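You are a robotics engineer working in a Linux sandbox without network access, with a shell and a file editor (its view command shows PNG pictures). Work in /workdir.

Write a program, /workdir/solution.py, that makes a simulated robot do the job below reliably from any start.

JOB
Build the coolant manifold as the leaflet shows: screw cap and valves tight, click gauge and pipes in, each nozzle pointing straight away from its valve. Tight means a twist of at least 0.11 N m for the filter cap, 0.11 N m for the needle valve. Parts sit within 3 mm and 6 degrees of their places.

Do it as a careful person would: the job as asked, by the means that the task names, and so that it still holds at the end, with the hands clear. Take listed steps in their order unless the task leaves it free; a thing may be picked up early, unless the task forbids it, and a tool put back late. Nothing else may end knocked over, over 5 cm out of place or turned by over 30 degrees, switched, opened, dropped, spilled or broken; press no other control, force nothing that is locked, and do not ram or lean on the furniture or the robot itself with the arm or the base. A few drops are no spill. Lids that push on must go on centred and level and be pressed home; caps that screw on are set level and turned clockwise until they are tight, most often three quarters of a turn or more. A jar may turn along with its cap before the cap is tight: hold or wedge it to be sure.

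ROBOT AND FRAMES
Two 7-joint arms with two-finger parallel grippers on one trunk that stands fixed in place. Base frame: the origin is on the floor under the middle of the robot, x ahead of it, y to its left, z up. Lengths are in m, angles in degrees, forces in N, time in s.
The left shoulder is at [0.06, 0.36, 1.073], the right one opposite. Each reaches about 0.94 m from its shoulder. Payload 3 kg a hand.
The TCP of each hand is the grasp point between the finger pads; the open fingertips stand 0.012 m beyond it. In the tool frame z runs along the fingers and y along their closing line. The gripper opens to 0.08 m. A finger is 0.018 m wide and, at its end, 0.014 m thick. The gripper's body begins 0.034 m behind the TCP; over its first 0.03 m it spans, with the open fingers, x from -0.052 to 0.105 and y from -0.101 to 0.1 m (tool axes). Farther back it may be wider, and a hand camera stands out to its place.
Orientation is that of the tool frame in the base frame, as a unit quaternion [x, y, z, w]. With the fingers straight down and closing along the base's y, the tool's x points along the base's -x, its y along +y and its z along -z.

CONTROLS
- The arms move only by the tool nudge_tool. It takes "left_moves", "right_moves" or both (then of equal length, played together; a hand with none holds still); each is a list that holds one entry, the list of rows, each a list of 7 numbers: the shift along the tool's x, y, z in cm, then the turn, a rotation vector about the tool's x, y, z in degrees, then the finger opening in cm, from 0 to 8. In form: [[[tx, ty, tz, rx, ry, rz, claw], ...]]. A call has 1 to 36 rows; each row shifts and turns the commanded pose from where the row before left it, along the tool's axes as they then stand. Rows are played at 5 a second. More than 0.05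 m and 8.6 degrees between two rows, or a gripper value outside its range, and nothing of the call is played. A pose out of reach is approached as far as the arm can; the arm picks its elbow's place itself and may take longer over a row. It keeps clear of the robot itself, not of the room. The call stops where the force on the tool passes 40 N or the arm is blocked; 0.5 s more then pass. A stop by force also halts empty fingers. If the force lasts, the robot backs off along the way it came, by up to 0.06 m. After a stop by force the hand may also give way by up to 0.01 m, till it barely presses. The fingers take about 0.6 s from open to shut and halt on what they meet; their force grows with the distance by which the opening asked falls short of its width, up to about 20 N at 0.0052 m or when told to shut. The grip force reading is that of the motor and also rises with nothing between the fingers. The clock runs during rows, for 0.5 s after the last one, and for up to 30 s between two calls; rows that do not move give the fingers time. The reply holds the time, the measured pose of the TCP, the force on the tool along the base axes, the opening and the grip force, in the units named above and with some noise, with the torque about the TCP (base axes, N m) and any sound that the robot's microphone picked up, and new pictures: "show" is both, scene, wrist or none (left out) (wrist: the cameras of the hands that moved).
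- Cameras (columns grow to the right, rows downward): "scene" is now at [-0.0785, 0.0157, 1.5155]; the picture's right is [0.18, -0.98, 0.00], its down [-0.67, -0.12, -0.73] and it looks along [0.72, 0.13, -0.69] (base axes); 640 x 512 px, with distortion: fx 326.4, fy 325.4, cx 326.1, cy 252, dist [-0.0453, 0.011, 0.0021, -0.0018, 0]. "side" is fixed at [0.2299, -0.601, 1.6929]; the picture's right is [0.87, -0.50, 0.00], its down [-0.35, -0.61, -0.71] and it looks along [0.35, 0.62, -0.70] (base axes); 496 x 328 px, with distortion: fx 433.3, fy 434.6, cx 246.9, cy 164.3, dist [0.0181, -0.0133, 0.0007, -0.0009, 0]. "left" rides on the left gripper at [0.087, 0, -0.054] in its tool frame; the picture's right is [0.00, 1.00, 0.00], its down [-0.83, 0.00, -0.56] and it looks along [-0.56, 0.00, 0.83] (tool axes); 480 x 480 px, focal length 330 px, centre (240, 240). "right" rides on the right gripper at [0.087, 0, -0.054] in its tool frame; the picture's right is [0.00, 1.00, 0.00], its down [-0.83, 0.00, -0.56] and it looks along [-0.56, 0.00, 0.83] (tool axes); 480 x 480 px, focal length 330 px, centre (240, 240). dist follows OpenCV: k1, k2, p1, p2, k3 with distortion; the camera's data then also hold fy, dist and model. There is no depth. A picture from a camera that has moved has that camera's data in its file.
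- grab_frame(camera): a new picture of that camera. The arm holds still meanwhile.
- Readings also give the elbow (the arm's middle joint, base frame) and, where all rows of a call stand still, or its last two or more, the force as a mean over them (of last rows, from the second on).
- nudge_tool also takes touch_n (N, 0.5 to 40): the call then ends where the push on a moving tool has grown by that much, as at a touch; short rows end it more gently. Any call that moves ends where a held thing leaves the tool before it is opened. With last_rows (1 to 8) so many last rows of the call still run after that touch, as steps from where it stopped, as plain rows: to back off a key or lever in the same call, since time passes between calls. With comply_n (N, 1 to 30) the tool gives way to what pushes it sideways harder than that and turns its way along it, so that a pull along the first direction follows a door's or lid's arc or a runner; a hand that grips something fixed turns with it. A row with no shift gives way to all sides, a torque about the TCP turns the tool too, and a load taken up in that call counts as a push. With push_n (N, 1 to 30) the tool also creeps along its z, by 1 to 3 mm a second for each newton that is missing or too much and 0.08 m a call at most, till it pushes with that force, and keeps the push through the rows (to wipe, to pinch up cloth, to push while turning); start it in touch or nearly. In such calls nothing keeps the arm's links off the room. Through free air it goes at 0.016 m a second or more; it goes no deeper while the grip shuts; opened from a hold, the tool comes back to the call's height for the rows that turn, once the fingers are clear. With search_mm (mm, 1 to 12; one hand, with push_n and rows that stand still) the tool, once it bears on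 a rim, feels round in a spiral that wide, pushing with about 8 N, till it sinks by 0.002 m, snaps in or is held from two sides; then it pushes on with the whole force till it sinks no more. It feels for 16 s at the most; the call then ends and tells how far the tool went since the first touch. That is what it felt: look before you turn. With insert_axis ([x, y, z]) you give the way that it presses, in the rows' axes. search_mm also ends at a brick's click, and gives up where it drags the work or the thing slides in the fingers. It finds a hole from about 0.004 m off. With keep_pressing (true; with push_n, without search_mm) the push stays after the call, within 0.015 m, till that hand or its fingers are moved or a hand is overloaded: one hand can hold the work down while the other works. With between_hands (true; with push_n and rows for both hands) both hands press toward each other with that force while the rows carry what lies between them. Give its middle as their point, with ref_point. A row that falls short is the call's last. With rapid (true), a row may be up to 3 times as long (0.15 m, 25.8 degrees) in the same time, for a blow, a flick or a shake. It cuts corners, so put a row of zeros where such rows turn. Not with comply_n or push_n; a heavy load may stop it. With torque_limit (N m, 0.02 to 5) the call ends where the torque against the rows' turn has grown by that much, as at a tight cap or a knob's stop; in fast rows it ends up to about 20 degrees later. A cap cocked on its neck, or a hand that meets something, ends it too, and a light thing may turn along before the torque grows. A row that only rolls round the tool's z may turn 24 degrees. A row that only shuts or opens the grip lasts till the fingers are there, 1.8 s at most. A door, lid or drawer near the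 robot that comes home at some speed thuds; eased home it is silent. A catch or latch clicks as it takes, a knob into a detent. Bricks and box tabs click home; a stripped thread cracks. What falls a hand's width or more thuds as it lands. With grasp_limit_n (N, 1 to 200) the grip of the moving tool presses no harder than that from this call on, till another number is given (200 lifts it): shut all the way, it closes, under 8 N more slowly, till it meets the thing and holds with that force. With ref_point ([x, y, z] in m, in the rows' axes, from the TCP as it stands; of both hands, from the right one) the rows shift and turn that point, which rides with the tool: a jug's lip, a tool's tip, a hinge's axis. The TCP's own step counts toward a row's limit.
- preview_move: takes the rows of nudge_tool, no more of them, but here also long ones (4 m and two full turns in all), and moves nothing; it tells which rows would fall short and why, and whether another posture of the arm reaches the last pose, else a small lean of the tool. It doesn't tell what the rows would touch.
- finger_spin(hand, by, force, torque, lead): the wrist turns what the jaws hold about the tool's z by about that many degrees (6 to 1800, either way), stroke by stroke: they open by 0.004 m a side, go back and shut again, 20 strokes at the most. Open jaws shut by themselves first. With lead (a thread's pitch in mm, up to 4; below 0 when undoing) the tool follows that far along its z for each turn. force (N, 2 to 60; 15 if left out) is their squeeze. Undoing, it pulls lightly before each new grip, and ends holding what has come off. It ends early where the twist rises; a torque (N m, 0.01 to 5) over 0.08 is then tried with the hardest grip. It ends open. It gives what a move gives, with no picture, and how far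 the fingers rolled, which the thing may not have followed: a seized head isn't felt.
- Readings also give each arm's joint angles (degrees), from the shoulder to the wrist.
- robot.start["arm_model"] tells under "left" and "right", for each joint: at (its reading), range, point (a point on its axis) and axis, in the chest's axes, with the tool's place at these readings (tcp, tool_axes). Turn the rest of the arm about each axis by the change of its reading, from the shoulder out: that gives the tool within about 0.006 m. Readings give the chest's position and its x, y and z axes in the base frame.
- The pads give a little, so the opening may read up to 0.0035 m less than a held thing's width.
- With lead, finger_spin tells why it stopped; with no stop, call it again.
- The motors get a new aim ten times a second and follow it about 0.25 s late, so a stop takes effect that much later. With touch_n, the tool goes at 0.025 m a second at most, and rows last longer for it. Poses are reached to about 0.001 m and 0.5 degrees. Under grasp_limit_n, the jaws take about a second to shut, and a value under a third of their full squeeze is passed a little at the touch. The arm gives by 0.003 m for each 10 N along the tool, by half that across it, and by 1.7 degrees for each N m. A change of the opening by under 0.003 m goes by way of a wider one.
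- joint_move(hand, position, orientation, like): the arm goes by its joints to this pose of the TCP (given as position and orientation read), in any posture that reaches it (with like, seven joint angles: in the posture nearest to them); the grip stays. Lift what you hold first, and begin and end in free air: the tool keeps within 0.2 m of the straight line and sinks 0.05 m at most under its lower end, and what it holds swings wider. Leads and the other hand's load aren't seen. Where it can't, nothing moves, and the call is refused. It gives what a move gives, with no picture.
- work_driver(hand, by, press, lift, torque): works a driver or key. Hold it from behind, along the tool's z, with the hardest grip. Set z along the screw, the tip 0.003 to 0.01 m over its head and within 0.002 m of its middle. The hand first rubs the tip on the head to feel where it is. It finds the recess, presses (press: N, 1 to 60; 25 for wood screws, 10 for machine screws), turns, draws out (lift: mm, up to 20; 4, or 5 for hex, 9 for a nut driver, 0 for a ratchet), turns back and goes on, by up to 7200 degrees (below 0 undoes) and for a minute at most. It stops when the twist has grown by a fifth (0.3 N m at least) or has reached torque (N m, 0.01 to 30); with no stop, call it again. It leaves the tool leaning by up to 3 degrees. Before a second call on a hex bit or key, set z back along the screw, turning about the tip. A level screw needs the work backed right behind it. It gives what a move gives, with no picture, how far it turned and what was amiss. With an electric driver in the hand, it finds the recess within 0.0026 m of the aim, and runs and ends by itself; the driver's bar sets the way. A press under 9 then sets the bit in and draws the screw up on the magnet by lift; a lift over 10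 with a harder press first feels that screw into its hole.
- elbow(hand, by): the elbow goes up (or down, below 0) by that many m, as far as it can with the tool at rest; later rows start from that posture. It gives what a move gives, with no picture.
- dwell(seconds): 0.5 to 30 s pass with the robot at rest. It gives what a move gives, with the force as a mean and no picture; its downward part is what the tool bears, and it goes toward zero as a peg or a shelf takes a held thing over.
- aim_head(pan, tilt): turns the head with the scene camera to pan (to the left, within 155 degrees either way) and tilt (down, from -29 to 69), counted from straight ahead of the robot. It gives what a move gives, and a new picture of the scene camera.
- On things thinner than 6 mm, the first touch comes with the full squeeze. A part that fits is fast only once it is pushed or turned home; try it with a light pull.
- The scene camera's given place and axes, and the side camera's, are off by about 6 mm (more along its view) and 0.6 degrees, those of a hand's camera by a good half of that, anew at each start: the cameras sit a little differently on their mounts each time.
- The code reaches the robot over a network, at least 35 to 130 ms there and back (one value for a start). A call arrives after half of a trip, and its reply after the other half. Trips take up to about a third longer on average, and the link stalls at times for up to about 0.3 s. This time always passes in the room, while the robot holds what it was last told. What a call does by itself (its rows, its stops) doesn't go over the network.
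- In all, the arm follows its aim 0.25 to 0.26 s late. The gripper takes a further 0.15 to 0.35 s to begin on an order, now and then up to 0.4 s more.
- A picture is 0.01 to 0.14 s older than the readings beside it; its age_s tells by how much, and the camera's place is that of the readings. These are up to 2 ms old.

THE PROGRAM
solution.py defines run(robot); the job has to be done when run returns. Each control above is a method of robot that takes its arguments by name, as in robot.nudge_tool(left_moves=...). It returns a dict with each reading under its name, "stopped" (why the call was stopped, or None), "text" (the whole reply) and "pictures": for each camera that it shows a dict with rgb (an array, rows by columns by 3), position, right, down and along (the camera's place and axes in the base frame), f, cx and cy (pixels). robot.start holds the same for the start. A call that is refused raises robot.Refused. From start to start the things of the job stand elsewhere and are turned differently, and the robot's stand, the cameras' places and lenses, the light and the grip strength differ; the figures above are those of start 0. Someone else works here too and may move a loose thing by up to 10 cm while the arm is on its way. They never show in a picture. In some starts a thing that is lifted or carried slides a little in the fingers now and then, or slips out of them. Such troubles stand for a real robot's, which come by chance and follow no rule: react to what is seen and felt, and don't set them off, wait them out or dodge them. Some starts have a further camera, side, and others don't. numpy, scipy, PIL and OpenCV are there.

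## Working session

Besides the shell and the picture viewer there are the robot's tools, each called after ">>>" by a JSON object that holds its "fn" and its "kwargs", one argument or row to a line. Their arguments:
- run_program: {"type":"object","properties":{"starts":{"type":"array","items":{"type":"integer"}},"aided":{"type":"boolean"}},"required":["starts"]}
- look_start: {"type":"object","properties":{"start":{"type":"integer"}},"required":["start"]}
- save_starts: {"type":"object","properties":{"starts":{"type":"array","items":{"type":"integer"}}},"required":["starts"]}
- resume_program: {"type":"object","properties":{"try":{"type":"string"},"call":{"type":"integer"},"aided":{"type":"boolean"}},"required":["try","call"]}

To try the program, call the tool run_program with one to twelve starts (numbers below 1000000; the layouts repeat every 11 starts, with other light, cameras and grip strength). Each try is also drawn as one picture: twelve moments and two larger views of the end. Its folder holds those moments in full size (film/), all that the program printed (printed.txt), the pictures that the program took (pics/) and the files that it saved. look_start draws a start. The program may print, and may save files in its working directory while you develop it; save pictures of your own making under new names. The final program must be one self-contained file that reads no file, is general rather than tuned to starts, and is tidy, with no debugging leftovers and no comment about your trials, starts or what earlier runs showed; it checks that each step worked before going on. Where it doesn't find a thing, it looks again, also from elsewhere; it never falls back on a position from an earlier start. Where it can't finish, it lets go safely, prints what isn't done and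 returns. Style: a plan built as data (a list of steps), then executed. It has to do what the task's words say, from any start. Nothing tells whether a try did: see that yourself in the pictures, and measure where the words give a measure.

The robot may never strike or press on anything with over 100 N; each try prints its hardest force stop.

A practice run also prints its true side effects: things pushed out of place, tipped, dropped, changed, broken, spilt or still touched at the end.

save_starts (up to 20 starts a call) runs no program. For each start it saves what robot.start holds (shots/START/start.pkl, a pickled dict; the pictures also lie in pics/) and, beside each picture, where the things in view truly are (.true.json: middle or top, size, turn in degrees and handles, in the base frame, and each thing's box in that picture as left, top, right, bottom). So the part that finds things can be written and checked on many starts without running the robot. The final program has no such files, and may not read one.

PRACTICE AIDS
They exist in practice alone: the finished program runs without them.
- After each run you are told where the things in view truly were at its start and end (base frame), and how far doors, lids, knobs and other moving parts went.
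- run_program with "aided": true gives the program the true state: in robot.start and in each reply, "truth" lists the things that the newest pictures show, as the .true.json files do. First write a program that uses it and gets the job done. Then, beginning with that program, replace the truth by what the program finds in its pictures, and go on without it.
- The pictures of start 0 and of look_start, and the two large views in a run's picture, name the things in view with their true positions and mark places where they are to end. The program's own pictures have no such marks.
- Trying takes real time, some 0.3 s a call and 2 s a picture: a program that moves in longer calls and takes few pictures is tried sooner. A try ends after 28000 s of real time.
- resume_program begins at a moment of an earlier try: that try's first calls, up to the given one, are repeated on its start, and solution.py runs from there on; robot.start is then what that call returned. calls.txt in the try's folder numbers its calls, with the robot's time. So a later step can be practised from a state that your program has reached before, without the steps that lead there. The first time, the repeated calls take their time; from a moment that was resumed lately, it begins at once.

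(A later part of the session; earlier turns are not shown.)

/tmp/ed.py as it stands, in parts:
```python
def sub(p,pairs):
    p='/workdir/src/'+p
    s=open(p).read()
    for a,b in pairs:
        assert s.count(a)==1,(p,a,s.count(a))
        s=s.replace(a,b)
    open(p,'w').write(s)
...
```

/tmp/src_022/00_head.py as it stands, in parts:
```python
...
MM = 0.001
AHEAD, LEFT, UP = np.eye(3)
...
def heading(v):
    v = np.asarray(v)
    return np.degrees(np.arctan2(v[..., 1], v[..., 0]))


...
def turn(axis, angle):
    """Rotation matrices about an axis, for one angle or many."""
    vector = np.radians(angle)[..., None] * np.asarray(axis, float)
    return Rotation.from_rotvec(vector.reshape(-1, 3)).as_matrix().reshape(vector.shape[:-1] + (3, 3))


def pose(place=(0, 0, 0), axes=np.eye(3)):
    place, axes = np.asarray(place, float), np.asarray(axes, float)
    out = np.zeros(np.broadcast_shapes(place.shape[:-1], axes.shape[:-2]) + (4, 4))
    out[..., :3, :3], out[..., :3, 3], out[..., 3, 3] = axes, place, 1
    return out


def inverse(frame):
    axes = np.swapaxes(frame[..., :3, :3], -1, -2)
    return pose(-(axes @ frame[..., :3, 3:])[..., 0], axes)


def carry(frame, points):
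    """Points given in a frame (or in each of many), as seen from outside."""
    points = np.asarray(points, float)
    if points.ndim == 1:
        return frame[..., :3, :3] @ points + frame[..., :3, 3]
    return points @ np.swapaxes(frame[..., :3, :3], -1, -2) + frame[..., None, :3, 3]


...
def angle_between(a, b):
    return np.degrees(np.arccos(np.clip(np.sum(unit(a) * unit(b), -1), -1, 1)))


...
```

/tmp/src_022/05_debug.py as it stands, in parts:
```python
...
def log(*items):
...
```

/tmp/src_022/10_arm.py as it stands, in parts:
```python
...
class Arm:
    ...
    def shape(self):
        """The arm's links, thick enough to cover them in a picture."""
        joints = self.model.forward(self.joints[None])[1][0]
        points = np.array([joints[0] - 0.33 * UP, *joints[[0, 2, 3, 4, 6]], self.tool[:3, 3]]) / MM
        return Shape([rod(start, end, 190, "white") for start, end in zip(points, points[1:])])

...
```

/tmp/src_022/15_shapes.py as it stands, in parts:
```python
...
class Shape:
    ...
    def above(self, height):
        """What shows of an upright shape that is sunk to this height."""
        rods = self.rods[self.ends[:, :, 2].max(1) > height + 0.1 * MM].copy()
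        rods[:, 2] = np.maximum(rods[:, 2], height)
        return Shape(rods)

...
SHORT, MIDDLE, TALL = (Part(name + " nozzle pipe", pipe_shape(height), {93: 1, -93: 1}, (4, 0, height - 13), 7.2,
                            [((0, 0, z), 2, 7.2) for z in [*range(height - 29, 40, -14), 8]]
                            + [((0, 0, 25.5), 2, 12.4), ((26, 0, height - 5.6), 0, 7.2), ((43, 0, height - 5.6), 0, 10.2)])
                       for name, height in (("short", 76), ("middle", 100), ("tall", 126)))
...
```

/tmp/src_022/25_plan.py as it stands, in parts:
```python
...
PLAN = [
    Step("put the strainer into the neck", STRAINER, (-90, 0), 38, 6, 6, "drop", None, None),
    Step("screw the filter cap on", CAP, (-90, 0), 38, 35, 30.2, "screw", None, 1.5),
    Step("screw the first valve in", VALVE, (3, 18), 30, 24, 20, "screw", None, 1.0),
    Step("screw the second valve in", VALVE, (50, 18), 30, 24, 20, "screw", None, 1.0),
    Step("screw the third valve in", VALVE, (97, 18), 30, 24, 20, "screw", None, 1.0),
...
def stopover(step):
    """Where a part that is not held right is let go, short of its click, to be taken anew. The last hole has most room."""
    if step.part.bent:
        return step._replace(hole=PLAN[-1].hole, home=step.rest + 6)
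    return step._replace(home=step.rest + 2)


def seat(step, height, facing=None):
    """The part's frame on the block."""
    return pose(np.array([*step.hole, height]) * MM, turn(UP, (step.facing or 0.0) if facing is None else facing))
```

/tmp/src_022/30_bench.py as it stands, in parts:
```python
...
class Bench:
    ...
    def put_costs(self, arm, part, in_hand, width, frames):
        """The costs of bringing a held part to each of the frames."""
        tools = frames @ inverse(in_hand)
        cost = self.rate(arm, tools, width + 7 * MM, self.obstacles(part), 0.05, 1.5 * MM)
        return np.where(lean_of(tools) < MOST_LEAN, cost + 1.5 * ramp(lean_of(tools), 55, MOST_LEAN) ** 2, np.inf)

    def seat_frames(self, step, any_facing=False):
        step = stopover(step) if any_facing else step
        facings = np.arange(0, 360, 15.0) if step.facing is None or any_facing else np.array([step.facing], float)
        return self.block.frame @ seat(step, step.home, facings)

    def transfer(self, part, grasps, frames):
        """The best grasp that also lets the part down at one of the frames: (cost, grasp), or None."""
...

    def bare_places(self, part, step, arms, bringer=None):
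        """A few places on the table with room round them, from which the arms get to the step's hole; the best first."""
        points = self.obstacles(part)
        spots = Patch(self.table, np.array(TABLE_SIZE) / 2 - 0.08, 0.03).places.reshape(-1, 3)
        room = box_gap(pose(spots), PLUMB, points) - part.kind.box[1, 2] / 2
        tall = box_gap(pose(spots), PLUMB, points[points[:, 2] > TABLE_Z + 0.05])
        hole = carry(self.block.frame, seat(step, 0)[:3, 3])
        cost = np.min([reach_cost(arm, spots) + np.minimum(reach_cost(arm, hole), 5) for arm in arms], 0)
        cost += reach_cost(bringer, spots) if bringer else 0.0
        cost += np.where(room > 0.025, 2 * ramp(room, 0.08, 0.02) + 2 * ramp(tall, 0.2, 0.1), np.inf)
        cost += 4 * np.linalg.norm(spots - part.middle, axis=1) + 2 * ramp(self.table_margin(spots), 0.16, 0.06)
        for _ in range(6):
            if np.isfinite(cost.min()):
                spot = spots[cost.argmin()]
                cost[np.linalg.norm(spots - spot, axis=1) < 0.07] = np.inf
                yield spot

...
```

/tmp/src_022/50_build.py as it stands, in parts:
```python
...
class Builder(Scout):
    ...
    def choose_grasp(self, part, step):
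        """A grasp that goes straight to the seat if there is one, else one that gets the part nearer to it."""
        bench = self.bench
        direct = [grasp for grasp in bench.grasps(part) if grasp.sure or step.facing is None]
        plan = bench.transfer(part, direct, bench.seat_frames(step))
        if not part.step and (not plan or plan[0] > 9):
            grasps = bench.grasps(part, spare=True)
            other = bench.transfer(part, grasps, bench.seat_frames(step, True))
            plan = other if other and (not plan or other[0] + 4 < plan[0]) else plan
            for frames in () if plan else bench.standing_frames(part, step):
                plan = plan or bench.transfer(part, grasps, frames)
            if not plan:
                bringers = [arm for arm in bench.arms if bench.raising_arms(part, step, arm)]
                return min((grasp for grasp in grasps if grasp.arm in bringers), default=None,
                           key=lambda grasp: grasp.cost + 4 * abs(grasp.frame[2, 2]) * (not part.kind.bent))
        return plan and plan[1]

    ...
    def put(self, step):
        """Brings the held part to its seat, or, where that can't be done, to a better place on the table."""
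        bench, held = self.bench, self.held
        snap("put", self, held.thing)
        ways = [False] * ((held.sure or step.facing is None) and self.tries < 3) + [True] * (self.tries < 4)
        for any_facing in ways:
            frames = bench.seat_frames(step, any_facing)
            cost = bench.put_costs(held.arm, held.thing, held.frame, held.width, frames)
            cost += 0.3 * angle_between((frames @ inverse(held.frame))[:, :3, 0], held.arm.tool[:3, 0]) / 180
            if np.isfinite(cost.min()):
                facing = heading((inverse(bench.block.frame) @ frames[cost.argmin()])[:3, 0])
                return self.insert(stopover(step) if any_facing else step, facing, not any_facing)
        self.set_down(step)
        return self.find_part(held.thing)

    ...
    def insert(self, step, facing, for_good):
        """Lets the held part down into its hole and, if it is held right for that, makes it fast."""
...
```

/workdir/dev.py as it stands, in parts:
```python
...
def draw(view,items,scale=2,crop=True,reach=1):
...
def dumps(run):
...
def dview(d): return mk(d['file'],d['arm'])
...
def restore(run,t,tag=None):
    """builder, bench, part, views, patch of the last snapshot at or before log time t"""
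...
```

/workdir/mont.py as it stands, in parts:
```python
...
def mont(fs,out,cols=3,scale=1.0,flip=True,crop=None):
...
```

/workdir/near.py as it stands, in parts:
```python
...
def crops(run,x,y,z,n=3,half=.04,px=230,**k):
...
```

```bash
cd /workdir; cat > /tmp/e1.py <<'E'
exec(open('/workdir/ed.py').read())
sub('50_build.py',[('''        if not part.step and (not plan or plan[0] > 9):
''','''        if part.step:
            plan = plan or bench.part_turn(part, direct, step)
        elif not plan or plan[0] > 9:
'''),
('''            cost += 0.3 * angle_between((frames @ inverse(held.frame))[:, :3, 0], held.arm.tool[:3, 0]) / 180
''','''            cost += 0.3 * angle_between((frames @ inverse(held.frame))[:, :3, 0], held.arm.tool[:3, 0]) / 180
            if held.sure and step.facing is not None:
                cost += bench.misturn(frames, step) / 15
'''),
('''                return self.insert(stopover(step) if any_facing else step, facing, not any_facing)
''','''                for_good = step.facing is None or not any_facing
                return self.insert(step if for_good else stopover(step), facing, for_good)
''')])
sub('30_bench.py',[('''    def bare_places(self,''','''    def misturn(self, frames, step):
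        """How far frames are turned from the way that a step's part has to face."""
        return angle_between(frames[..., :3, 0], (self.block.frame @ seat(step, 0))[:3, 0])

    def part_turn(self, part, grasps, step):
        """For a part at its stopover that no grasp turns all the way: the transfer that turns it farthest, or None."""
        frames = sorted(self.seat_frames(step, True), key=lambda frame: self.misturn(frame, step))
        better = [frame for frame in frames if self.misturn(frame, step) < self.misturn(part.frame, step) - 20]
        return next(filter(None, (self.transfer(part, grasps, frame[None]) for frame in better)), None)

    def bare_places(self,''')])
E
python /tmp/e1.py; sh build.sh; cat > t7.py <<'E'
from dev import *
B,b,p,V,patch=restore('022_start94',1200,'take')
st=PLAN[5]; t=time.time()
g=B.choose_grasp(p,st); print(g.cost,g.arm.side,heading(g.tool[:3,0]),time.time()-t)
F=b.seat_frames(st,True); c=b.put_costs(g.arm,p,g.frame,g.width,F)+b.misturn(F,st)/15; print(c.round(1), b.misturn(F[c.argmin()],st))
E
OMP_NUM_THREADS=1 python t7.py; python ev.py 022_start101 "DROPPED" 30 "Done: screw the second"; echo; python ev.py 022_start95 "DROPPED short" 60 "FAILED"; echo;  python ev.py 022_start97 "DROPPED short" 60 "FAILED"
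```

```text
2.889121297468991 left 135.72064362563128 1.2893333435058594
[1.8 1.3 2.8 inf inf inf 6.6 inf inf inf inf inf inf inf inf inf inf inf
 inf inf inf inf inf inf] 14.999999999999996
400:DROP strainer 9 17 [650 -70 794 y0 t0] | 561:!strainer is not to be found | 691:!strainer is not to be found | 836:!strainer is not to be found | 1002:!strainer is not to be found | 1162:!strainer is not to be found | 1332:!strainer is not to be found | 1530:!strainer is not to be found | 1766:!strainer is not to be found | 1999:!strainer is not to be found | FAILED: put strainer into neck | 2028:grasp 1.2e-09 right 0 S | in 34 h0 | check 0.54 | Done: screw cap on | 2222:grasp 7.49e-09 left 0 S | 2250:!hand met something on its way to hole | 2275:!hand met something on its way to hole | 2295:!hand met something on its way to hole | 2319:!hand met something on its way to hole | set down [690 590 742 y120 t0] | valve 0.56 [689 589 740 y0 t0] | 2412:grasp 8.38e-09 left 0 S | 2439:!hand met something on its way to hole | 2463:!hand met something on its way to hole | 2488:!hand met something on its way to hole | 2518:!hand met something on its way to hole | set down [750 560 742 y0 t0] | valve 0.57 [749 558 740 y0 t0] | 2611:grasp 8.73e-09 left 0 S

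1693:DROP short 12 27 [754 -16 796 y-2 t1] | short 0.60 [754 -8.6 749 y-83 t93] | 1880:drag left [812 18 760 y19 t150] 0 [0.01, -0.05, 0.0] | short 0.61 [752 -9.9 749 y-100 t93] | 1992:!there was no way to take short | 2082:drag right [769 -14 760 y179 t165] 0.04 [-0.0, -0.06, 0.0] | short 0.55 [774 -70 749 y-81 t93] | 2169:!there was no way to take short | 2236:grasp 10 left 17 w0.00 | set down [678 563 754 y1 t88] | short 0.57 [679 563 749 y2 t93] | 2383:grasp 3.5 left 49 w0.00 | in 17 h14 | check 0.53 | 2620:grasp 0.65 left 4.41 S | in 29 h15 | 2792:!short doesn't go into its hole | 2829:!hand met something on its way to hole | 2860:!hand met something on its way to hole | 2889:!hand met something on its way to hole | set down [703 574 744 y132 t38] | short 0.60 [758 566 749 y-142 t93] | 3005:grasp 3.72 left 49 w0.00 | in 17 h8 | check 0.45 | 3169:grasp 0.02 left 4.95 S | in 29 h15 | 3356:!short doesn't go into its hole | in 30 h15 | 3529:!short doesn't go into its hole | in 29 h15 | 3714:!short doesn't go into its hole | FAILED: click short pipe in

1441:DROP short 14 30 [672 -75 822 y55 t13] | short 0.49 [673 -22 776 y74 t124] | 1611:drag right [666 -26 808 y-149 t138] 0.04 [0.03, -0.05, 0.0] | short 0.51 [672 -21 775 y74 t123] | 1701:!there was no way to take short | 1875:drag right [665 -25 808 y-149 t138] 0.04 [0.03, -0.05, 0.0] | short 0.50 [672 -21 775 y74 t123] | 1959:!there was no way to take short | 2090:drag right [651 -1.3 807 y-149 t138] 0 [0.03, -0.05, 0.0] | short 0.53 [672 -21 774 y75 t122] | 2175:!there was no way to take short | 2237:drag right [665 -25 807 y-149 t138] 0.04 [0.03, -0.05, 0.0] | short 0.5 [672 -21 774 y75 t123] | 2318:!there was no way to take short | 2430:drag right [665 -25 807 y-149 t138] 0.04 [0.03, -0.05, 0.0] | short 0.51 [672 -21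 775 y74 t123] | 2497:!there was no way to take short | 2604:drag right [651 -1.4 807 y-149 t138] 0 [0.03, -0.05, 0.0] | short 0.52 [672 -21 774 y74 t122] | 2675:!there was no way to take short | 2738:drag right [665 -25 807 y-149 t138] 0.04 [0.03, -0.05, 0.0] | short 0.52 [672 -22 775 y74 t123] | 2792:!there was no way to take short | 2838:drag right [665 -26 807 y-149 t138] 0.04 [0.03, -0.05, 0.0] | short 0.51 [672 -22 774 y74 t123] | 2902:!there was no way to take short | 2950:drag right [651 -1.7 807 y-149 t138] 0 [0.03, -0.05, 0.0] | short 0.53 [672 -21 774 y74 t122] | 3019:!there was no way to take short | FAILED: click short pipe in
```

```bash
cd /workdir; awk '$1>=2560 && $1<=2900' runs/022_start95/log.txt | grep -v "go joints\|feel" | cut -c1-200 | head -70
```

```text
2566 held 0.718 0.737 [0.4, -0.1, -0.2] 0.481
2572 hop (-2.4, 1.4) 29.9 [-3.1, 1.9] [-2.4, 1.4]
2578 held 0.728 0.737 [-0.4, -0.0, 0.1] 0.173
2583 hop (2.4, -1.4) 29.6 [2.9, -0.7] [2.4, -1.4]
2588 held 0.728 0.737 [0.2, 0.0, 0.1] 0.0532
2593 hop (4.8, 0) 22.5 [5.1, -0.2] [4.8, -0.0]
2595 in 17.4 
2597 way out 0.025
2601 go left [701.3 186.7 912.1 y29.5 t168.0] [912] 1
2604 block 0.66 [688.7 71.6 740.0 y106.7 t0.0] [688.5 71.7 740.0 y106.7 t0.0]
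2604 check 0.532 [677.8 170.3 750.4 y119.9 t0.0] [678.1 169.7 751.0 y136.7 t0.0]
2604 off -0.00665 103
2610 go left [698.1 190.2 942.8 y-0.6 t180.0] [942] 1
2615 short nozzle pipe 0.622 [678.1 170.7 750.4 y120.6 t0.0] [677.8 170.3 750.4 y119.9 t0.0]
2615 go left [676.2 173.8 862.3 y120.6 t175.0] [862] 1
2620 short nozzle pipe 0.618 [677.8 170.6 749.4 y122.6 t0.6] [678.1 170.7 750.4 y120.6 t0.0]
2620 grasp 0.654 left 4.41 True 0.0072
2630 closed 0.774 0.0076 21.9 [-0.4, -0.1, -0.0] 0.559
2636 go left [708.0 80.5 863.7 y17.2 t175.0] [863, 848, 831, 831, 831, 830, 863] 28
2649 held 0.761 0.774 [-0.0, -0.0, 0.1] 0
2649 block 0.731 [688.3 71.7 740.0 y106.7 t0.0] [688.7 71.6 740.0 y106.7 t0.0]
2649 foot 0.118 [0.0, -0.3, -0.0]
2658 hop (0, 0) 28.6 [0.1, 0.5] [0.0, 0.0]
2663 hop (1.6, 0) 28.5 [1.4, 0.8] [1.6, -0.0]
2673 hop (-1.6, 0) 27.8 [-2.8, 0.4] [-1.6, 0.0]
2682 hop (0.8, 1.4) 28.2 [0.1, 2.1] [0.8, 1.4]
2688 hop (-0.8, -1.4) 27.9 [-1.1, -0.5] [-0.8, -1.4]
2694 hop (-0.8, 1.4) 28 [-1.1, 1.6] [-0.8, 1.4]
2706 hop (0.8, -1.4) 28 [0.3, -0.6] [0.8, -1.4]
2718 hop (3.2, 0) 27.8 [2.3, 0.8] [3.2, -0.0]
2726 hop (-3.2, 0) 27.3 [-4.2, -0.5] [-3.2, 0.0]
2738 hop (2.4, 1.4) 27.7 [2.0, 1.8] [2.4, 1.4]
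2750 hop (-2.4, -1.4) 27.3 [-2.7, -1.1] [-2.4, -1.4]
2759 hop (-2.4, 1.4) 27.5 [-2.8, 1.6] [-2.4, 1.4]
2770 hop (2.4, -1.4) 27.2 [2.5, -1.3] [2.4, -1.4]
2775 hop (4.8, 0) 27.2 [3.8, 0.4] [4.8, 0.0]
2787 hop (-4.8, 0) 26.7 [-6.1, 0.3] [-4.8, -0.0]
2789 in 29.5 
2792 SETBACK the short nozzle pipe doesn't go into its hole
2793 go left [720.8 83.0 990.7 y5.0 t168.0] [864, 864, 885, 915, 945, 975, 990] 13
2803 held 0.49 0.774 [-15.4, -1.4, -4.4] 8.75
2803 block 0.751 [688.7 71.8 740.0 y106.9 t0.0] [688.3 71.7 740.0 y106.7 t0.0]
2804 go left [705.0 78.3 870.4 y17.4 t176.2] [990, 960, 930, 900, 871, 870, 870] 13
2817 held 0.463 0.774 [-0.0, -0.0, -0.2] 0
2817 block 0.743 [688.5 71.7 740.0 y106.7 t0.0] [688.7 71.8 740.0 y106.9 t0.0]
2817 foot 0.26 [-6.6, -0.5, -0.0]
2829 SETBACK the hand met something on its way to the hole
2831 go left [721.1 83.1 990.7 y5.0 t168.0] [871, 871, 885, 915, 945, 975, 990] 13
2841 held 0.503 0.774 [-0.0, -0.1, -1.6] 8.54e-07
2841 block 0.749 [688.9 71.8 740.0 y106.9 t0.0] [688.5 71.7 740.0 y106.7 t0.0]
2841 go left [705.6 78.3 872.0 y17.4 t176.2] [991, 961, 931, 901, 873, 872, 871] 13
2853 held 0.486 0.774 [-0.0, 0.0, -0.0] 1.21e-06
2853 block 0.745 [688.5 71.8 740.0 y106.7 t0.0] [688.9 71.8 740.0 y106.9 t0.0]
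2854 foot 0.262 [-7.8, -0.2, 0.0]
2860 SETBACK the hand met something on its way to the hole
2862 go left [721.0 83.1 990.7 y5.0 t168.0] [871, 872, 885, 915, 945, 975, 990] 13
2869 held 0.484 0.774 [-0.0, 0.0, -0.2] 1.21e-06
2870 block 0.752 [689.0 71.7 740.0 y106.8 t0.0] [688.5 71.8 740.0 y106.7 t0.0]
2870 go left [678.0 168.2 872.0 y2.4 t176.2] [990, 960, 930, 900, 873, 873, 872, 871] 15
2881 held 0.484 0.774 [0.0, 0.0, -0.3] 1.21e-06
2882 block 0.69 [688.6 71.9 740.0 y106.7 t0.0] [689.0 71.7 740.0 y106.8 t0.0]
2882 foot 0.24 [-7.6, -0.4, -0.0]
2889 SETBACK the hand met something on its way to the hole
2891 go left [721.2 83.3 990.7 y5.0 t168.0] [871, 872, 873, 885, 915, 945, 975, 990] 15
2900 held 0.478 0.774 [-0.0, -0.0, -0.6] 8.54e-07
```

```bash
cd /workdir; cat src/40_scout.py; cat near.py; cat mont.py
```

```text
# ---------------------------------------------------------------- moving about and looking

GOOD_FIT = 0.42


class Scout:
    """Takes the hands about the table, and keeps the bench's picture of it true."""

    def __init__(self, robot):
        self.robot = robot
        self.arms = [Arm(robot, side) for side in ("left", "right")]
        self.pan = float(robot.start["head pan, tilt"][0])
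        self.tilts = itertools.cycle((40, 44, 36))
        self.bench = None
        self.busy = None
        self.held = None
        self.sightings = {arm: [] for arm in self.arms}

    def park(self, arm):
        side = 1 if arm.side == "left" else -1
        bearing = self.pan + 55 * side
        if arm is self.busy:
            self.travel(arm, arm.aloft(arm.tool, 0.62))
        arm.swing_to(pose((arm.model.shoulder + 0.60 * toward(bearing)) * [1, 1, 0] + 1.12 * UP, hand_axes(bearing - 45 * side)))
        self.busy = None

    def go(self, arm, goal):
        """Takes a hand, and what it holds, to a pose, with the elbow up. The other hand makes room."""
        if self.busy is not arm:
            if self.busy:
                self.park(self.busy)
            self.busy = arm
            arm.swing_to(arm.aloft(goal, 0.62))
        for last in (False, True):
            if arm.twist(goal) > 90:
                log("twisted", arm.joints.round())
                self.travel(arm, arm.aloft(goal, 0.52))
                arm.swing_to(arm.aloft(goal, 0.62))
            try:
                self.travel(arm, goal)
                if arm.twist(goal) <= 90:
                    break
            except Setback as trouble:
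                if last or "out of reach" not in str(trouble):
                    raise
                arm.raise_elbow()
        if arm.twist(goal) > 20:
            log("elbow", arm.joints.round(), arm.reply["t"])
            arm.raise_elbow()

    def travel(self, arm, goal, without=()):
        """Goes by a clear way; where none shows, by one high above everything."""
        points = self.bench.obstacles(*without, self.held and self.held.thing)
        with_part = self.held and self.held.thing is not self.bench.block
        way = (with_part and self.bench.low_route(arm, arm.tool, goal, points, self.held)
               or self.bench.route(arm, arm.tool, goal, max(arm.width, arm.opening), points, self.held))
        log("go", arm.side, goal, way and [int(w[2, 3] * 1000) for w in way[::1 + len(way) // 8]], way and len(way))
        guard = {"touch_n": 15} if self.held and not with_part else {}
        arm.move(*(way or [raised(arm.tool, 0.96), arm.aloft(goal, 0.55), raised(goal, 0.96), goal]), step=0.02 if self.held else 0.035, **guard)
        log("   go joints", *arm.joints.round().astype(int), "|", *arm.model.solve(arm.tool[None])[0][0].round().astype(int))

    def look_at(self, target, distance, count=1, arm=None, **wishes):
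        """Pictures of a place from different sides, by the given hand or the one that has it easiest."""
        arms = [self.held.arm] if self.held else [arm] if arm else [a for a in self.arms if self.sightings[a]] or self.arms
        options = [(self.bench.viewpoints(arm, target, distance, count, self.held, **wishes), arm) for arm in arms]
        poses, arm = min(options, key=lambda o: sum(cost - 50 for cost, _ in o[0]) + 0.7 * (o[1] is not self.busy))
        views = []
        for _, tool in sorted(poses, key=lambda p: arm.model.roll(split_axes(p[1])[1], target)):
            if not self.held:
                arm.opening = OPEN
            with falling_short():
                self.go(arm, tool)
            views.append(arm.look())
            if self.held:
                self.see_held(views[-1])
        return views

    def see_held(self, view):
        """Measures whether the held part has slid between the pads, and notes what it hides."""
        held, start = self.held, view.tool @ self.held.frame
        bent = held.thing.kind.bent
        loosely, expected = bent and not held.sure, (0.8 * held.quality + 0.1) * bent
        frame, quality = fit_hold(held.shape, start, view) if loosely else fit_slide(held.shape, start, view, expected)
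        log("held", quality, held.quality, ((frame - start)[:3, 3] @ pad_axes(view.tool) / MM).round(1), angle_between(frame[:3, 2], start[:3, 2]))
        dump("held", held.arm, held.thing, held.frame, view)
        if quality < GOOD_FIT or (not loosely and np.linalg.norm((frame - start)[:3, 3]) < 1.2 * MM):
            frame = start
        if held.thing.kind is GAUGE and held.sure:
            frame = read_dial(frame, [view])
        self.held = held._replace(frame=inverse(view.tool) @ frame)
        view.hide(held.thing.kind.shape.placed(frame))

    def see_foot(self, view):
        """How far the hand has to shift because the held pipe's foot hangs off its place."""
        start, axes = view.tool @ self.held.frame, pad_axes(view.tool)
        view.hidden = None
        fits = [fit_shape(PIPE_FOOT, shifted(start, along * MM * axes[:, 0]), [view], [2, 2, 0, 0, 0, 0], (2, 1, 0.7), axes)
                for along in range(-6, 7, 2)]
        frame, quality = max(fits, key=lambda fit: fit[1] - 15 * np.linalg.norm((fit[0] - start)[:3, 3]))
        log("foot", quality, ((frame - start)[:3, 3] @ axes / MM).round(1))
        return (start - frame)[:3, 3] * [1, 1, 0] * (quality > 0.3)

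    def sweep(self, aside=0.0, distance=0.40):
        """Pictures of all the front of the table."""
        facing = heading(self.bench.table[:3, 0]) + aside
        return [view for y in np.linspace(0.48, -0.48, 6) for view in self.look_at(
            carry(self.bench.table, [-0.13, y, 0.03]), distance, off_plumb=22.0, facing=facing)]

    @property
    def front(self):
        return Patch(self.bench.table @ pose(-0.11 * AHEAD), (0.24, 0.6))

    def calibrate(self, arm, distance):
        """Works out from the block's holes how the hand's camera really sits."""
        bench = self.bench
        views = self.look_at(bench.block.middle, distance, 3, arm)
        seen = [sighting for sighting in (sight_block(bench.block_shape(), bench.block.frame, view) for view in views) if sighting]
        log("calibrate", arm.side, len(views), len(seen))
        if len(seen) > 1:
            mount, miss = fit_mount(self.sightings[arm] + [(bench.block.frame, seen)])
            if miss > 0.8:
                raise Setback("the pictures of the block don't agree")
            arm.mount = mount
            self.sightings[arm].append((bench.block.frame, seen))
        if len(views) > 1 and not (self.sightings[arm] and self.see_block(views)):
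            raise Setback("the block is not where it was")

    def survey(self):
        """Finds the table and everything on it."""
        for arm in sorted(self.arms, key=lambda arm: arm is not self.busy):
            self.park(arm)
        scene = View(self.robot.aim_head(pan=self.pan, tilt=next(self.tilts))["pictures"]["scene"])
        scene.hide(self.arms[0].shape() + self.arms[1].shape())
        bench = self.bench = Bench(self.arms, *find_table(scene))
        views = self.sweep()
        if not self.spot_block(views, self.front):
            self.find_block()
        for arm in self.arms[::-1]:
            for _ in range(3):
                try:
                    self.calibrate(arm, 0.25)
                    break
                except Setback:
                    self.find_block()
        bench.arms = [arm for arm in self.arms if self.sightings[arm]]
        for aside in (50, -50, None):
            self.spot_holders(views, self.front)
            self.spot_pipes()
            self.spot_parts(views, self.front)
            if aside is None or (len(bench.holders) == 2 and all(part.frame is not None for part in bench.parts)):
                break
            views = self.sweep(aside, 0.34)
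        bench.unknown = 0.045
        return True

    def see_block(self, views, least=GOOD_FIT, without=None):
        """Measures the block near where it was; tells whether it is there."""
        bench = self.bench
        shape = bench.block_shape(without)
        frame, quality = fit_shape(shape, bench.block.frame, views, [2, 2, 0, 0, 0, 0.7], (2, 1, 1))
        if quality < 0.8:
            wide = fit_shape(shape, bench.block.frame, views, [10, 10, 0, 0, 0, 3], (8, 5, 3, 2, 1, 1))
            frame, quality = wide if wide[1] > quality + 0.03 else (frame, quality)
        if quality > max(least, GOOD_FIT):
            frame = fit_shape(shape, frame, views, [1, 1, 0, 0, 0, 0.4], (1.5, 1, 0.7), flat=True)[0]
            log("block", quality, frame, bench.block.frame)
            bench.set_block(frame)
        else: log("noblock", quality)
        return quality > least

    def spot_block(self, views, patch):
        bench = self.bench
        known = bench.block.frame is not None
        found = find_plates(BLOCK, bench.block_shape() if known else sum(HOLES.values(), BLOCK.shape), views, patch)
        if found and found[0][1] > 0.5:
            bench.set_block(found[0][0])
            return True
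        return False

    def find_block(self):
        """Looks for the block round where it was, then all over the table."""
        block = self.bench.block
        if block.frame is not None:
            views = self.look_at(block.middle, 0.32, 1, off_plumb=20.0)
            if self.see_block(views, 0.6) or self.spot_block(views, Patch(block.frame, (0.3, 0.3))):
                return
        for aside in (40, -40):
            if self.spot_block(self.sweep(aside), self.front):
                return
        raise Setback("the block is not to be found")

    def spot_holders(self, views, patch):
        """Finds the two holders; for choice, where they were."""
        bench = self.bench
        hits = [(quality, Thing(plate, frame)) for plate in (VALVE_HOLDER, PIPE_HOLDER)
                for frame, quality in find_plates(plate, plate.shape, views, patch)]
        for old in bench.holders:
            frame, quality = fit_shape(old.kind.shape, old.frame, near_views(views, old.middle), [2, 2, 0, 0, 0, 1], (2, 1, 1))
            hits.append((quality + 0.12, Thing(old.kind, frame)))
        found = []
        for quality, new in sorted(hits, key=lambda hit: -hit[0]):
            old = [holder for holder in bench.holders if holder.kind is new.kind]
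            others = [plate for plate in [bench.block] + bench.holders if plate not in old]
            apart = box_gap(new.frame[None], new.kind.box * [0.8, 0.7, 2], bench.points(others))[0] > 0
            near = all(np.linalg.norm(holder.middle - new.middle) < 0.15 for holder in old)
            if quality > 0.62 and new.kind not in found and apart and near:
                found.append(new.kind)
                bench.holders = others[1:] + [new]

    def spot_pipes(self):
        """Looks which pipes stand in their holder. One that doesn't show keeps its place, so that the hands stay off it."""
        pipes = [part for part in self.bench.parts if part.kind.bent and not part.step and (part.frame is None or part.sunk)]
        for holder in self.bench.holders:
            if holder.kind is PIPE_HOLDER and any(pipe.frame is None for pipe in pipes):
                views = self.look_at(holder.middle + 0.05 * UP, 0.30, 2, off_plumb=45.0)
                frame, quality = fit_shape(PIPE_HOLDER.shape, holder.frame, views, [10, 10, 0, 0, 0, 4], (12, 8, 5, 3, 2, 1))
                holder.frame = frame if quality > 0.62 else holder.frame
                for pipe, (frame, quality) in zip(pipes, find_pipes([pipe.kind for pipe in pipes], holder.frame, views)):
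                    log(pipe.kind.name, quality, frame, pipe.frame)
                    if quality > GOOD_FIT:
                        pipe.frame, pipe.sunk = frame, 20 * MM

    def spot_parts(self, views, patch, propped=False):
        """Looks in pictures for the parts that are missing, and gives those that are found their frames."""
        bench, hits = self.bench, []
        wanted = [part for part in bench.parts if part.frame is None]
        is_free = bench.vacancy(wanted)
        for view in views if propped and wanted else ():
            view.hide(bench.other_parts(*wanted))
        for kind in {part.kind: None for part in wanted}:
            hits += [(quality, frame, kind) for frame, quality in find_parts(kind, views, patch, is_free)]
            if propped:
                hits += [(quality - 0.12, frame, kind) for frame, quality in find_propped(kind, views, patch, is_free)]
        for quality, frame, kind in sorted(hits, key=lambda hit: -hit[0]):
            part = next((part for part in wanted if part.kind is kind), None)
            middle = carry(frame, PIPE_FOOT.ends[1].mean(0) if kind.bent else kind.points.mean(0))
            if part and quality > GOOD_FIT and bench.vacancy(wanted)(middle) and not bench.buried(kind, frame):
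                log(kind.name, quality, frame, part.frame)
                part.frame = frame = right_way_round(kind, frame, near_views(views, middle))
                part.sunk = max(0.0, bench.floor(frame[:3, 3], 0.0) + TABLE_Z - frame[2, 3] - 1 * MM) * part.upright
                wanted.remove(part)

    def see_part(self, part, views):
        """Measures a part near where it was; tells whether it is there."""
        kind, starts = part.kind, [part.frame]
        for view in () if part.upright else views:
            view.hide(self.bench.other_parts(part))
        if len(views) < 2:
            freedom = [5, 5, 0, 0, 0, 0 if part.upright and not kind.bent else 8]
        elif part.upright and not part.sunk:
            freedom = [5, 5, 0, 0, 0, 0]
        elif part.upright:
            freedom = [5, 5, 0.5, 0.5, 0.5, 8]
        else:
            freedom = [5, 5, 1.5, 3, 3, 8]
            starts += [part.frame @ pose(axes=turn(UP, roll)) for roll in (-15, 15, -30, 30, -45, 45) if kind.bent]
        frame, quality = max((fit_shape(kind.shape.above(part.sunk), start, views, freedom, reaches, pivot=kind.grip)
                              for start in starts for reaches in ((6, 4, 2, 1, 1), (2, 1, 1))), key=lambda fit: fit[1])
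        log(kind.name, quality, frame, part.frame)
        if quality > GOOD_FIT:
            part.frame = read_dial(frame, views, 0.5) if kind is GAUGE and part.upright else right_way_round(kind, frame, views)
        return quality > GOOD_FIT

    def find_part(self, part):
        """Looks for a part round where it was, then all over the table."""
        searches = [lambda aside=aside: (self.sweep(aside, 0.36), self.front) for aside in (0, 50, -50)]
        if part.frame is not None:
            place = part.middle * [1, 1, 0] + (TABLE_Z + 0.02) * UP
            searches.insert(0, lambda: (self.look_at(place, 0.28, 3, off_plumb=30.0), Patch(pose(place), (0.22, 0.22))))
        part.step, part.fast = None, False
        for search in searches:
            views, patch = search()
            snap("find", self, part, views, patch)
            part.frame = None
            if not self.see_block(views) and any(view.sees(self.bench.block.middle) for view in views):
                self.spot_block(views, patch)
            self.spot_holders(views, patch)
            self.spot_pipes()
            self.spot_parts(views, patch, True)
            if part.frame is not None:
                return
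        raise Setback("the %s is not to be found" % part.kind.name)


import sys,glob,json,numpy as np
from mont import mont
def near(run,x,y,z=None,n=1,after=0,before=9999,side=None):
    out=[]
    for f in sorted(glob.glob(f'runs/{run}/pics/*_left.json')+glob.glob(f'runs/{run}/pics/*_right.json')):
        k=int(f.split('/')[-1].split('_')[0])
        if not after<=k<=before: continue
        j=json.load(open(f)); p=np.array(j['position']); a=np.array(j['along']); t=np.array([x,y,z or 760])/1000-p
        d=np.linalg.norm(t); ang=np.degrees(np.arccos(t@a/d))
        if ang<30: out.append((d,k,f[:-5]+'.png'))
    return [f for d,k,f in sorted(out)[:n]]
import cv2
from geo import load,proj
def crops(run,x,y,z,n=3,half=.04,px=230,**k):
    out=[]
    for f in near(run,x,y,z,n,**k):
        p=load(f); P=np.array([x,y,z])/1000; c=proj(p,P); r=half*330/((P-p['position'])@p['along'])
        M=np.array([[-2*r/px,0,c[0]+r],[0,-2*r/px,c[1]+r]])
        im=cv2.warpAffine(np.ascontiguousarray(p['rgb'][:,:,::-1]),M,(px,px),flags=cv2.INTER_CUBIC|cv2.WARP_INVERSE_MAP)
        im=np.clip((im/255.)**.75*255,0,255).astype(np.uint8)
        cv2.putText(im,run[-2:]+' '+f.split('/')[-1][:-4],(2,12),0,.4,(0,255,255)); out.append(im)
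    return out
import cv2,numpy as np,sys,glob
def mont(fs,out,cols=3,scale=1.0,flip=True,crop=None):
    ims=[]
    for f in fs:
        i=cv2.imread(f) if isinstance(f,str) else f
        if flip and isinstance(f,str) and ('left' in f.split('/')[-1] or 'right' in f.split('/')[-1]): i=i[::-1,::-1]
        if crop: i=i[crop[1]:crop[3],crop[0]:crop[2]]
        i=cv2.resize(np.ascontiguousarray(i),None,fx=scale,fy=scale,interpolation=cv2.INTER_CUBIC if scale>1 else cv2.INTER_AREA)
        if isinstance(f,str): cv2.putText(i,f.split('/')[-1][:-4],(3,14),0,.5,(0,255,255),1)
        ims.append(i)
    H=max(i.shape[0] for i in ims);W=max(i.shape[1] for i in ims)
    ims=[cv2.copyMakeBorder(i,0,H-i.shape[0],0,W-i.shape[1],0) for i in ims]
    while len(ims)%cols: ims.append(np.zeros_like(ims[0]))
    cv2.imwrite(out,np.vstack([np.hstack(ims[k:k+cols]) for k in range(0,len(ims),cols)]))
```

```bash
cd /workdir; cat > t7.py <<'E'
from dev import *
run='022_start95'
D=dumps('runs/'+run)
idx=[i for i,d in enumerate(D) if d['kind'].startswith('short') and d['tag']=='closed']
print(idx,[ (i,d['tag'],d['file'][-14:]) for i,d in enumerate(D) if d['kind'].startswith('short') and d['tag']!='held'])
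i=idx[3]
ims=[]
for d in D[i:i+4]:
    v=dview(d); 
    im=draw(v,[(SHORT.shape.above(d['sunk']),v.tool@d['frame'])],2,crop=False)
    ims.append(im[100:700,200:760])
mont(ims,'/tmp/a.png',4,.7)
E
OMP_NUM_THREADS=1 python t7.py
```

```text
[25, 26, 28, 44, 54, 64] [(25, 'closed', '/453_right.png'), (26, 'closed', 's/551_left.png'), (28, 'closed', 's/584_left.png'), (43, 'check', 's/683_left.png'), (44, 'closed', 's/694_left.png'), (54, 'closed', 's/844_left.png'), (63, 'check', 's/921_left.png'), (64, 'closed', 's/932_left.png')]
```

View /tmp/a.png

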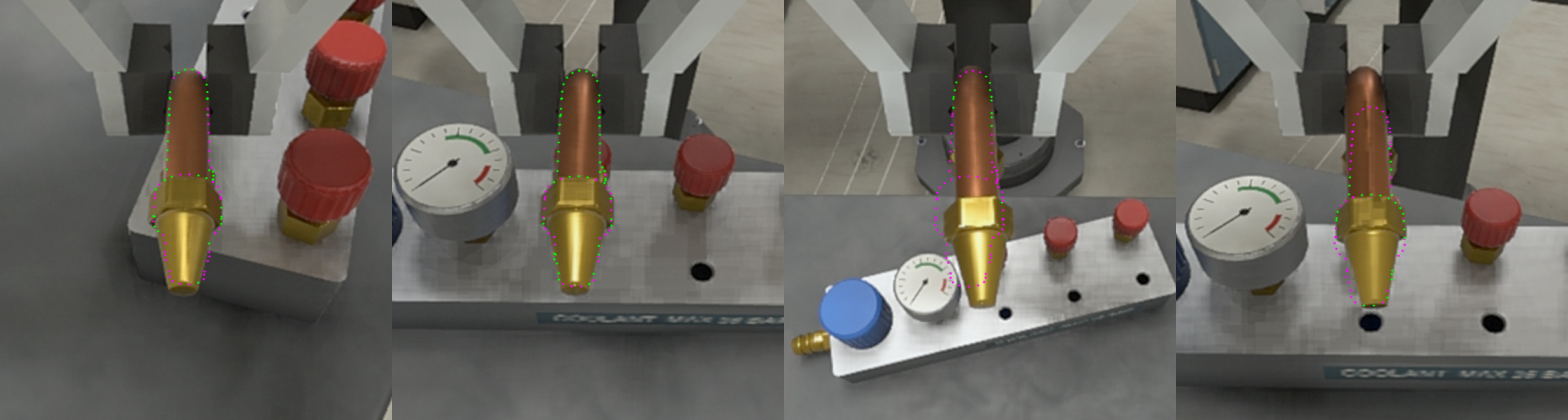

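```bash
cd /workdir; python ev.py 022_start95 "FAILED" 30; echo; awk '$1>=3100 && $1<=3560' runs/022_start95/log.txt | grep -v "go joints\|feel" | cut -c1-160 | head -64; cat runs/022_start95/printed.txt | tail -30
```

```text
FAILED: click short pipe in | set down [712 568 749 y143 t58] | 3773:grasp 0.72 right 14 S | in 26 h12 | 3977:!middle doesn't go into its hole | in 10 snap h3 | check 0.62 | Done: click middle pipe in | 4062:grasp 0.91 right 19 S | in 9.28 snap h1 | check 0.61 | Done: click tall pipe in

3108 hop (-0.8, -1.4) 30.2 [-0.9, -1.2] [-0.8, -1.4]
3112 held 0.692 0.711 [0.1, -0.1, 0.0] 0.496
3122 hop (-0.8, 1.4) 30.4 [-0.4, 1.8] [-0.8, 1.4]
3125 held 0.693 0.711 [0.2, 0.1, 0.0] 0.0715
3136 hop (0.8, -1.4) 30.2 [1.0, -1.3] [0.8, -1.4]
3140 held 0.687 0.711 [-0.1, -0.1, 0.0] 0.265
3147 hop (3.2, 0) 22.2 [4.0, 0.3] [3.2, -0.0]
3149 in 17.6 
3151 way out 0.025
3154 go left [734.9 152.9 912.1 y27.6 t168.0] [912] 1
3158 block 0.639 [688.8 71.7 740.0 y106.7 t0.0] [688.2 71.3 740.0 y106.7 t0.0]
3158 check 0.459 [678.2 169.3 748.4 y-25.8 t0.0] [678.1 169.8 751.0 y-43.3 t0.0]
3158 off -0.00855 -42.5
3160 go left [727.5 173.9 940.9 y27.6 t180.0] [940] 1
3164 short nozzle pipe 0.434 [679.8 169.2 748.4 y-26.1 t0.0] [678.2 169.3 748.4 y-25.8 t0.0]
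3164 go left [683.1 167.6 860.4 y153.9 t175.0] [860] 1
3169 short nozzle pipe 0.605 [680.2 168.8 748.2 y-27.6 t0.1] [679.8 169.2 748.4 y-26.1 t0.0]
3169 grasp 0.0228 left 4.95 True 0.0072
3179 closed 0.641 0.0073 22.5 [0.7, 0.1, 0.0] 0.0266
3185 go left [708.4 80.7 863.1 y-163.3 t174.7] [863, 863, 863, 863, 863, 863] 11
3192 held 0.661 0.641 [0.0, 0.0, -0.0] 0
3193 block 0.658 [689.0 71.9 740.0 y106.8 t0.0] [688.8 71.7 740.0 y106.7 t0.0]
3193 foot 0.584 [-0.1, -0.2, -0.0]
3201 hop (0, 0) 27.6 [-0.0, -0.5] [0.1, 0.2]
3208 hop (1.6, 0) 27.3 [2.5, 0.6] [1.7, 0.2]
3218 hop (-1.6, 0) 27.5 [-0.3, -0.3] [-1.5, 0.2]
3224 hop (0.8, 1.4) 27.4 [1.7, 1.3] [0.9, 1.6]
3233 hop (-0.8, -1.4) 27.5 [-1.0, -1.2] [-0.7, -1.2]
3239 hop (-0.8, 1.4) 27.6 [0.4, 1.6] [-0.7, 1.6]
3254 hop (0.8, -1.4) 27.3 [1.3, -1.1] [0.9, -1.2]
3269 hop (3.2, 0) 26.8 [3.4, -0.3] [3.3, 0.2]
3276 hop (-3.2, 0) 27.2 [-2.4, 0.0] [-3.1, 0.2]
3287 hop (2.4, 1.4) 27 [2.8, 1.2] [2.5, 1.6]
3303 hop (-2.4, -1.4) 27.2 [-1.9, -1.8] [-2.3, -1.2]
3315 hop (-2.4, 1.4) 27.1 [-1.9, 1.9] [-2.3, 1.6]
3329 hop (2.4, -1.4) 26.9 [3.6, -1.4] [2.5, -1.2]
3342 hop (4.8, 0) 26.6 [4.8, -0.3] [4.9, 0.2]
3351 hop (-4.8, 0) 26.9 [-4.1, 0.2] [-4.7, 0.2]
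3353 in 29.5 
3356 SETBACK the short nozzle pipe doesn't go into its hole
3358 go left [665.4 30.8 990.7 y-175.0 t168.0] [875, 890, 905, 910, 930, 960, 990] 14
3366 held 0.657 0.641 [-0.0, 0.1, -0.5] 1.21e-06
3366 block 0.805 [688.6 71.5 740.0 y106.7 t0.0] [689.0 71.9 740.0 y106.8 t0.0]
3366 go left [708.2 80.4 863.2 y-163.3 t174.7] [991, 961, 931, 910, 905, 889, 874] 14
3375 held 0.643 0.641 [0.0, 0.1, -0.2] 8.54e-07
3376 block 0.676 [689.0 71.4 740.0 y106.8 t0.0] [688.6 71.5 740.0 y106.7 t0.0]
3376 foot 0.613 [-0.9, 0.8, 0.0]
3402 hop (0, 0) 27.7 [1.0, -1.0] [0.9, -0.8]
3408 hop (1.6, 0) 27.5 [2.7, -1.2] [2.5, -0.8]
3422 hop (-1.6, 0) 27.7 [0.2, -0.6] [-0.7, -0.8]
3430 hop (0.8, 1.4) 27.5 [2.4, -0.0] [1.7, 0.6]
3440 hop (-0.8, -1.4) 27.4 [0.8, -2.6] [0.1, -2.2]
3447 hop (-0.8, 1.4) 27.5 [0.8, 0.6] [0.1, 0.6]
3454 hop (0.8, -1.4) 27.3 [2.6, -2.8] [1.7, -2.2]
3463 hop (3.2, 0) 26.7 [5.0, -1.2] [4.1, -0.8]
3474 hop (-3.2, 0) 27.3 [-2.2, -0.6] [-2.3, -0.8]
3481 hop (2.4, 1.4) 27.2 [4.1, -0.2] [3.3, 0.6]
3488 hop (-2.4, -1.4) 27.9 [-1.4, -3.0] [-1.5, -2.2]
3498 hop (-2.4, 1.4) 27.7 [-1.3, 0.5] [-1.5, 0.6]
3503 hop (2.4, -1.4) 26.8 [4.3, -2.4] [3.3, -2.2]
3513 hop (4.8, 0) 26.4 [6.2, -1.5] [5.7, -0.8]
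3525 hop (-4.8, 0) 27.2 [-3.1, -1.6] [-3.9, -0.8]
3526 in 30 
3529 SETBACK the short nozzle pipe doesn't go into its hole
FAILED click the short pipe in
```

```bash
cd /workdir; cat > t7.py <<'E'
from dev import *
from near import crops,near
run='022_start95'
Bf=pose([.6888,.0717,.74],turn(UP,106.7)); h=carry(Bf,np.array([3,-18,30])*MM)*1000
print(h)
ims=crops(run,*h,n=12,half=.03,after=900)
mont(ims,'/tmp/a.png',6,1)
E
OMP_NUM_THREADS=1 python t7.py; ls runs/022_start95/ runs/022_start95/film | head -40
```

```text
[705.17872335  79.74595684 770.        ]
runs/022_start95/:
calls.txt
dump.pkl
film
film.png
log.txt
pics
printed.txt
snap.pkl
solution.py

runs/022_start95/film:
00_0s.png
01_49s.png
02_124s.png
03_211s.png
04_400s.png
05_686s.png
06_1091s.png
07_1441s.png
08_1794s.png
09_2095s.png
10_2577s.png
11_3058s.png
```

View /tmp/a.png

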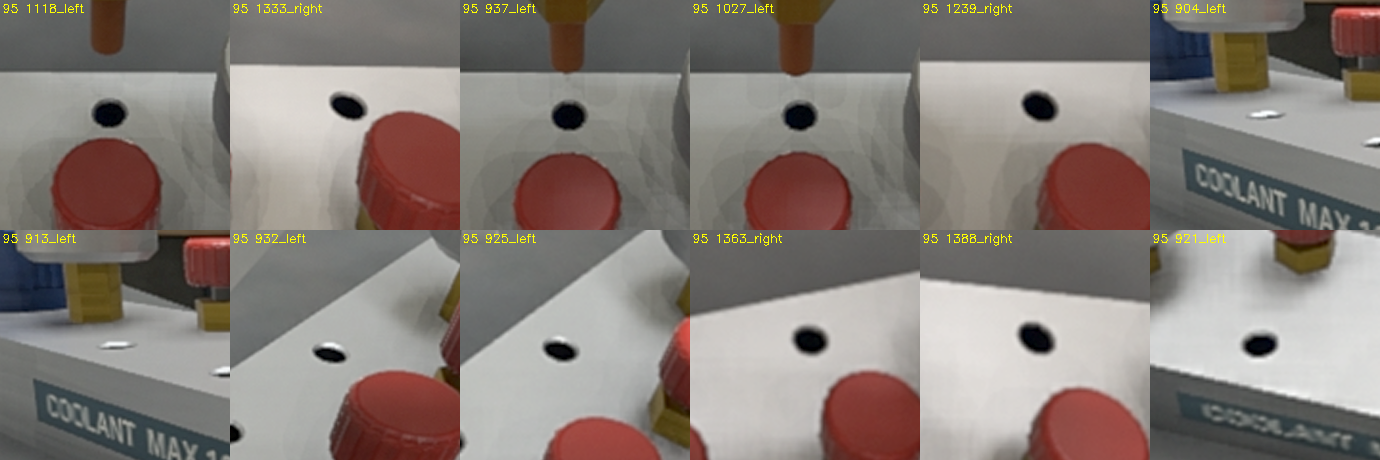

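```bash
cd /workdir; awk '$1>=3193 && $1<=3290' runs/022_start95/log.txt | cut -c1-130 | head -24; cat > t8.py <<'E'
import glob,re,collections
S=collections.defaultdict(list)
for f in sorted(glob.glob('runs/0[12][0-9]_start*/log.txt')):
    r=f.split('/')[1]
    if int(r[:3])<16: continue
    L=int(r.split('start')[1])%11; hops=[];g=None;kind=None
    for l in open(f):
        s=l.strip().split(' ',1)[1].strip()
        if re.match('(short|middle|tall) nozzle',s): kind=s.split()[0]
        if s.startswith(('pressure','needle','filter','gauze')): kind=None
        if s.startswith('grasp'): g=s.split(); gk=kind; hops=[]
        if s.startswith('hop'): hops.append(s)
        if s.startswith('in ') and g and gk and 'True' in g:
            S[L].append(f"{gk[0]}{g[2][0].upper()}{float(g[3]):.0f}:{len(hops)}"+('' if 'snap' in s else '!')); hops=[]
for L in sorted(S): print(L,' '.join(S[L]))
E
python t8.py
```

```text
3193 block 0.658 [689.0 71.9 740.0 y106.8 t0.0] [688.8 71.7 740.0 y106.7 t0.0]
3193 foot 0.584 [-0.1, -0.2, -0.0]
3196 feel None [-0.7, 0.6, -0.2]
3201 feel stopped in row 16 (l [1.0, 0.0, -0.1]
3201 hop (0, 0) 27.6 [-0.0, -0.5] [0.1, 0.2]
3208 feel stopped in row 10 (l [-0.5, -0.2, 0.2]
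3208 hop (1.6, 0) 27.3 [2.5, 0.6] [1.7, 0.2]
3218 feel stopped in row 9 (le [0.6, 1.2, -0.1]
3218 hop (-1.6, 0) 27.5 [-0.3, -0.3] [-1.5, 0.2]
3224 feel stopped in row 10 (l [0.0, 0.0, -0.2]
3224 hop (0.8, 1.4) 27.4 [1.7, 1.3] [0.9, 1.6]
3233 feel stopped in row 9 (le [0.4, 0.2, 0.7]
3233 hop (-0.8, -1.4) 27.5 [-1.0, -1.2] [-0.7, -1.2]
3239 feel stopped in row 9 (le [1.4, 0.9, 0.9]
3239 hop (-0.8, 1.4) 27.6 [0.4, 1.6] [-0.7, 1.6]
3254 feel stopped in row 10 (l [0.1, 0.4, 0.3]
3254 hop (0.8, -1.4) 27.3 [1.3, -1.1] [0.9, -1.2]
3269 feel stopped in row 10 (l [0.2, -0.5, 0.7]
3269 hop (3.2, 0) 26.8 [3.4, -0.3] [3.3, 0.2]
3276 feel stopped in row 9 (le [-0.1, 0.3, -0.2]
3276 hop (-3.2, 0) 27.2 [-2.4, 0.0] [-3.1, 0.2]
3287 feel stopped in row 10 (l [-0.1, 0.3, 0.6]
3287 hop (2.4, 1.4) 27 [2.8, 1.2] [2.5, 1.6]
0 sR20:2 mR5:1 tR10:1 mR10:2! mR10:15! mR10:1! mL0:15! mL0:3 tL1:1 sR5:1 mL0:10! mL0:2 tR10:1 sL0:2 mR0:1 tR10:1
1 sR35:2 mR20:1 tR40:2 sR30:1 mL0:2 sL5:2 tR40:2 sR30:2 mR20:1 tR40:2 sL5:2 mL0:1 mL5:1 tR40:15! tR40:9 sL0:2 mR25:2 tR50:6
2 sR25:1! sR25:1! sR25:1! sR25:1! sR25:1! sR25:1! sL1:1 tL1:2 sR25:2 mR25:1 tR15:1 sL5:1! mL0:1 tR20:1 sL5:1 mR0:1 tR15:2 sL5:3 mR25:2 tR15:1
3 sR20:8 mR5:1 tR20:1 sR0:15! sR0:1 mR20:2! mR20:1! mR20:4! sR20:2 mR1:1 tR20:1 sL5:2 mL0:1 sR5:1 mR1:1 tR0:1 sR20:1 mL0:1 tR20:1
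4 sR20:1 mR0:1 tR20:1 mR5:2 sR20:2 mL0:1 tR20:2 sR20:2 mR5:1 tR25:1 sL0:2 mL0:15! mL0:15! mL0:1! mL0:1! mL5:1 tR25:9 sL5:1 mL1:1 tR25:1 sL5:1 mR0:2 tR20:1
5 sR20:2 mR0:1 tR5:2 sR20:2 mR0:1 tR5:2 mR5:6 tR5:1
6 sR40:2 mR35:2 tL30:2 sR40:2 mL0:1 sR40:2 mR35:1 tL30:2 sL5:2 mR40:2 tL39:1
7 sR20:7 mR5:1 tR20:1 sR20:1 mR4:1 tR20:2 mL0:1 tL0:1 sL4:15! sL5:15! sL5:15! sL5:15! mR15:12! mR15:3 tR20:1
8 sR20:1 mR0:2 tR5:1 sR0:4 mL0:1 tL0:2 mL1:1 tR0:1 sR5:8 mR0:1 tR0:2
9 sR20:1 mR0:2 tR5:5 sR30:2 mL1:1 tR0:1 sR5:1 mL0:1 tR0:1 sR5:2 mR1:1 tR9:1 mR0:2 tR10:2
10 sR20:2 mR0:1 tR0:1 sL5:1 mR0:2 sR20:2 mR0:1 tR0:1 sR0:2 mL1:2 tR0:3 sR5:2 mR0:2 tL0:2 sR20:2 mL0:15! mL0:1 tR0:1
```

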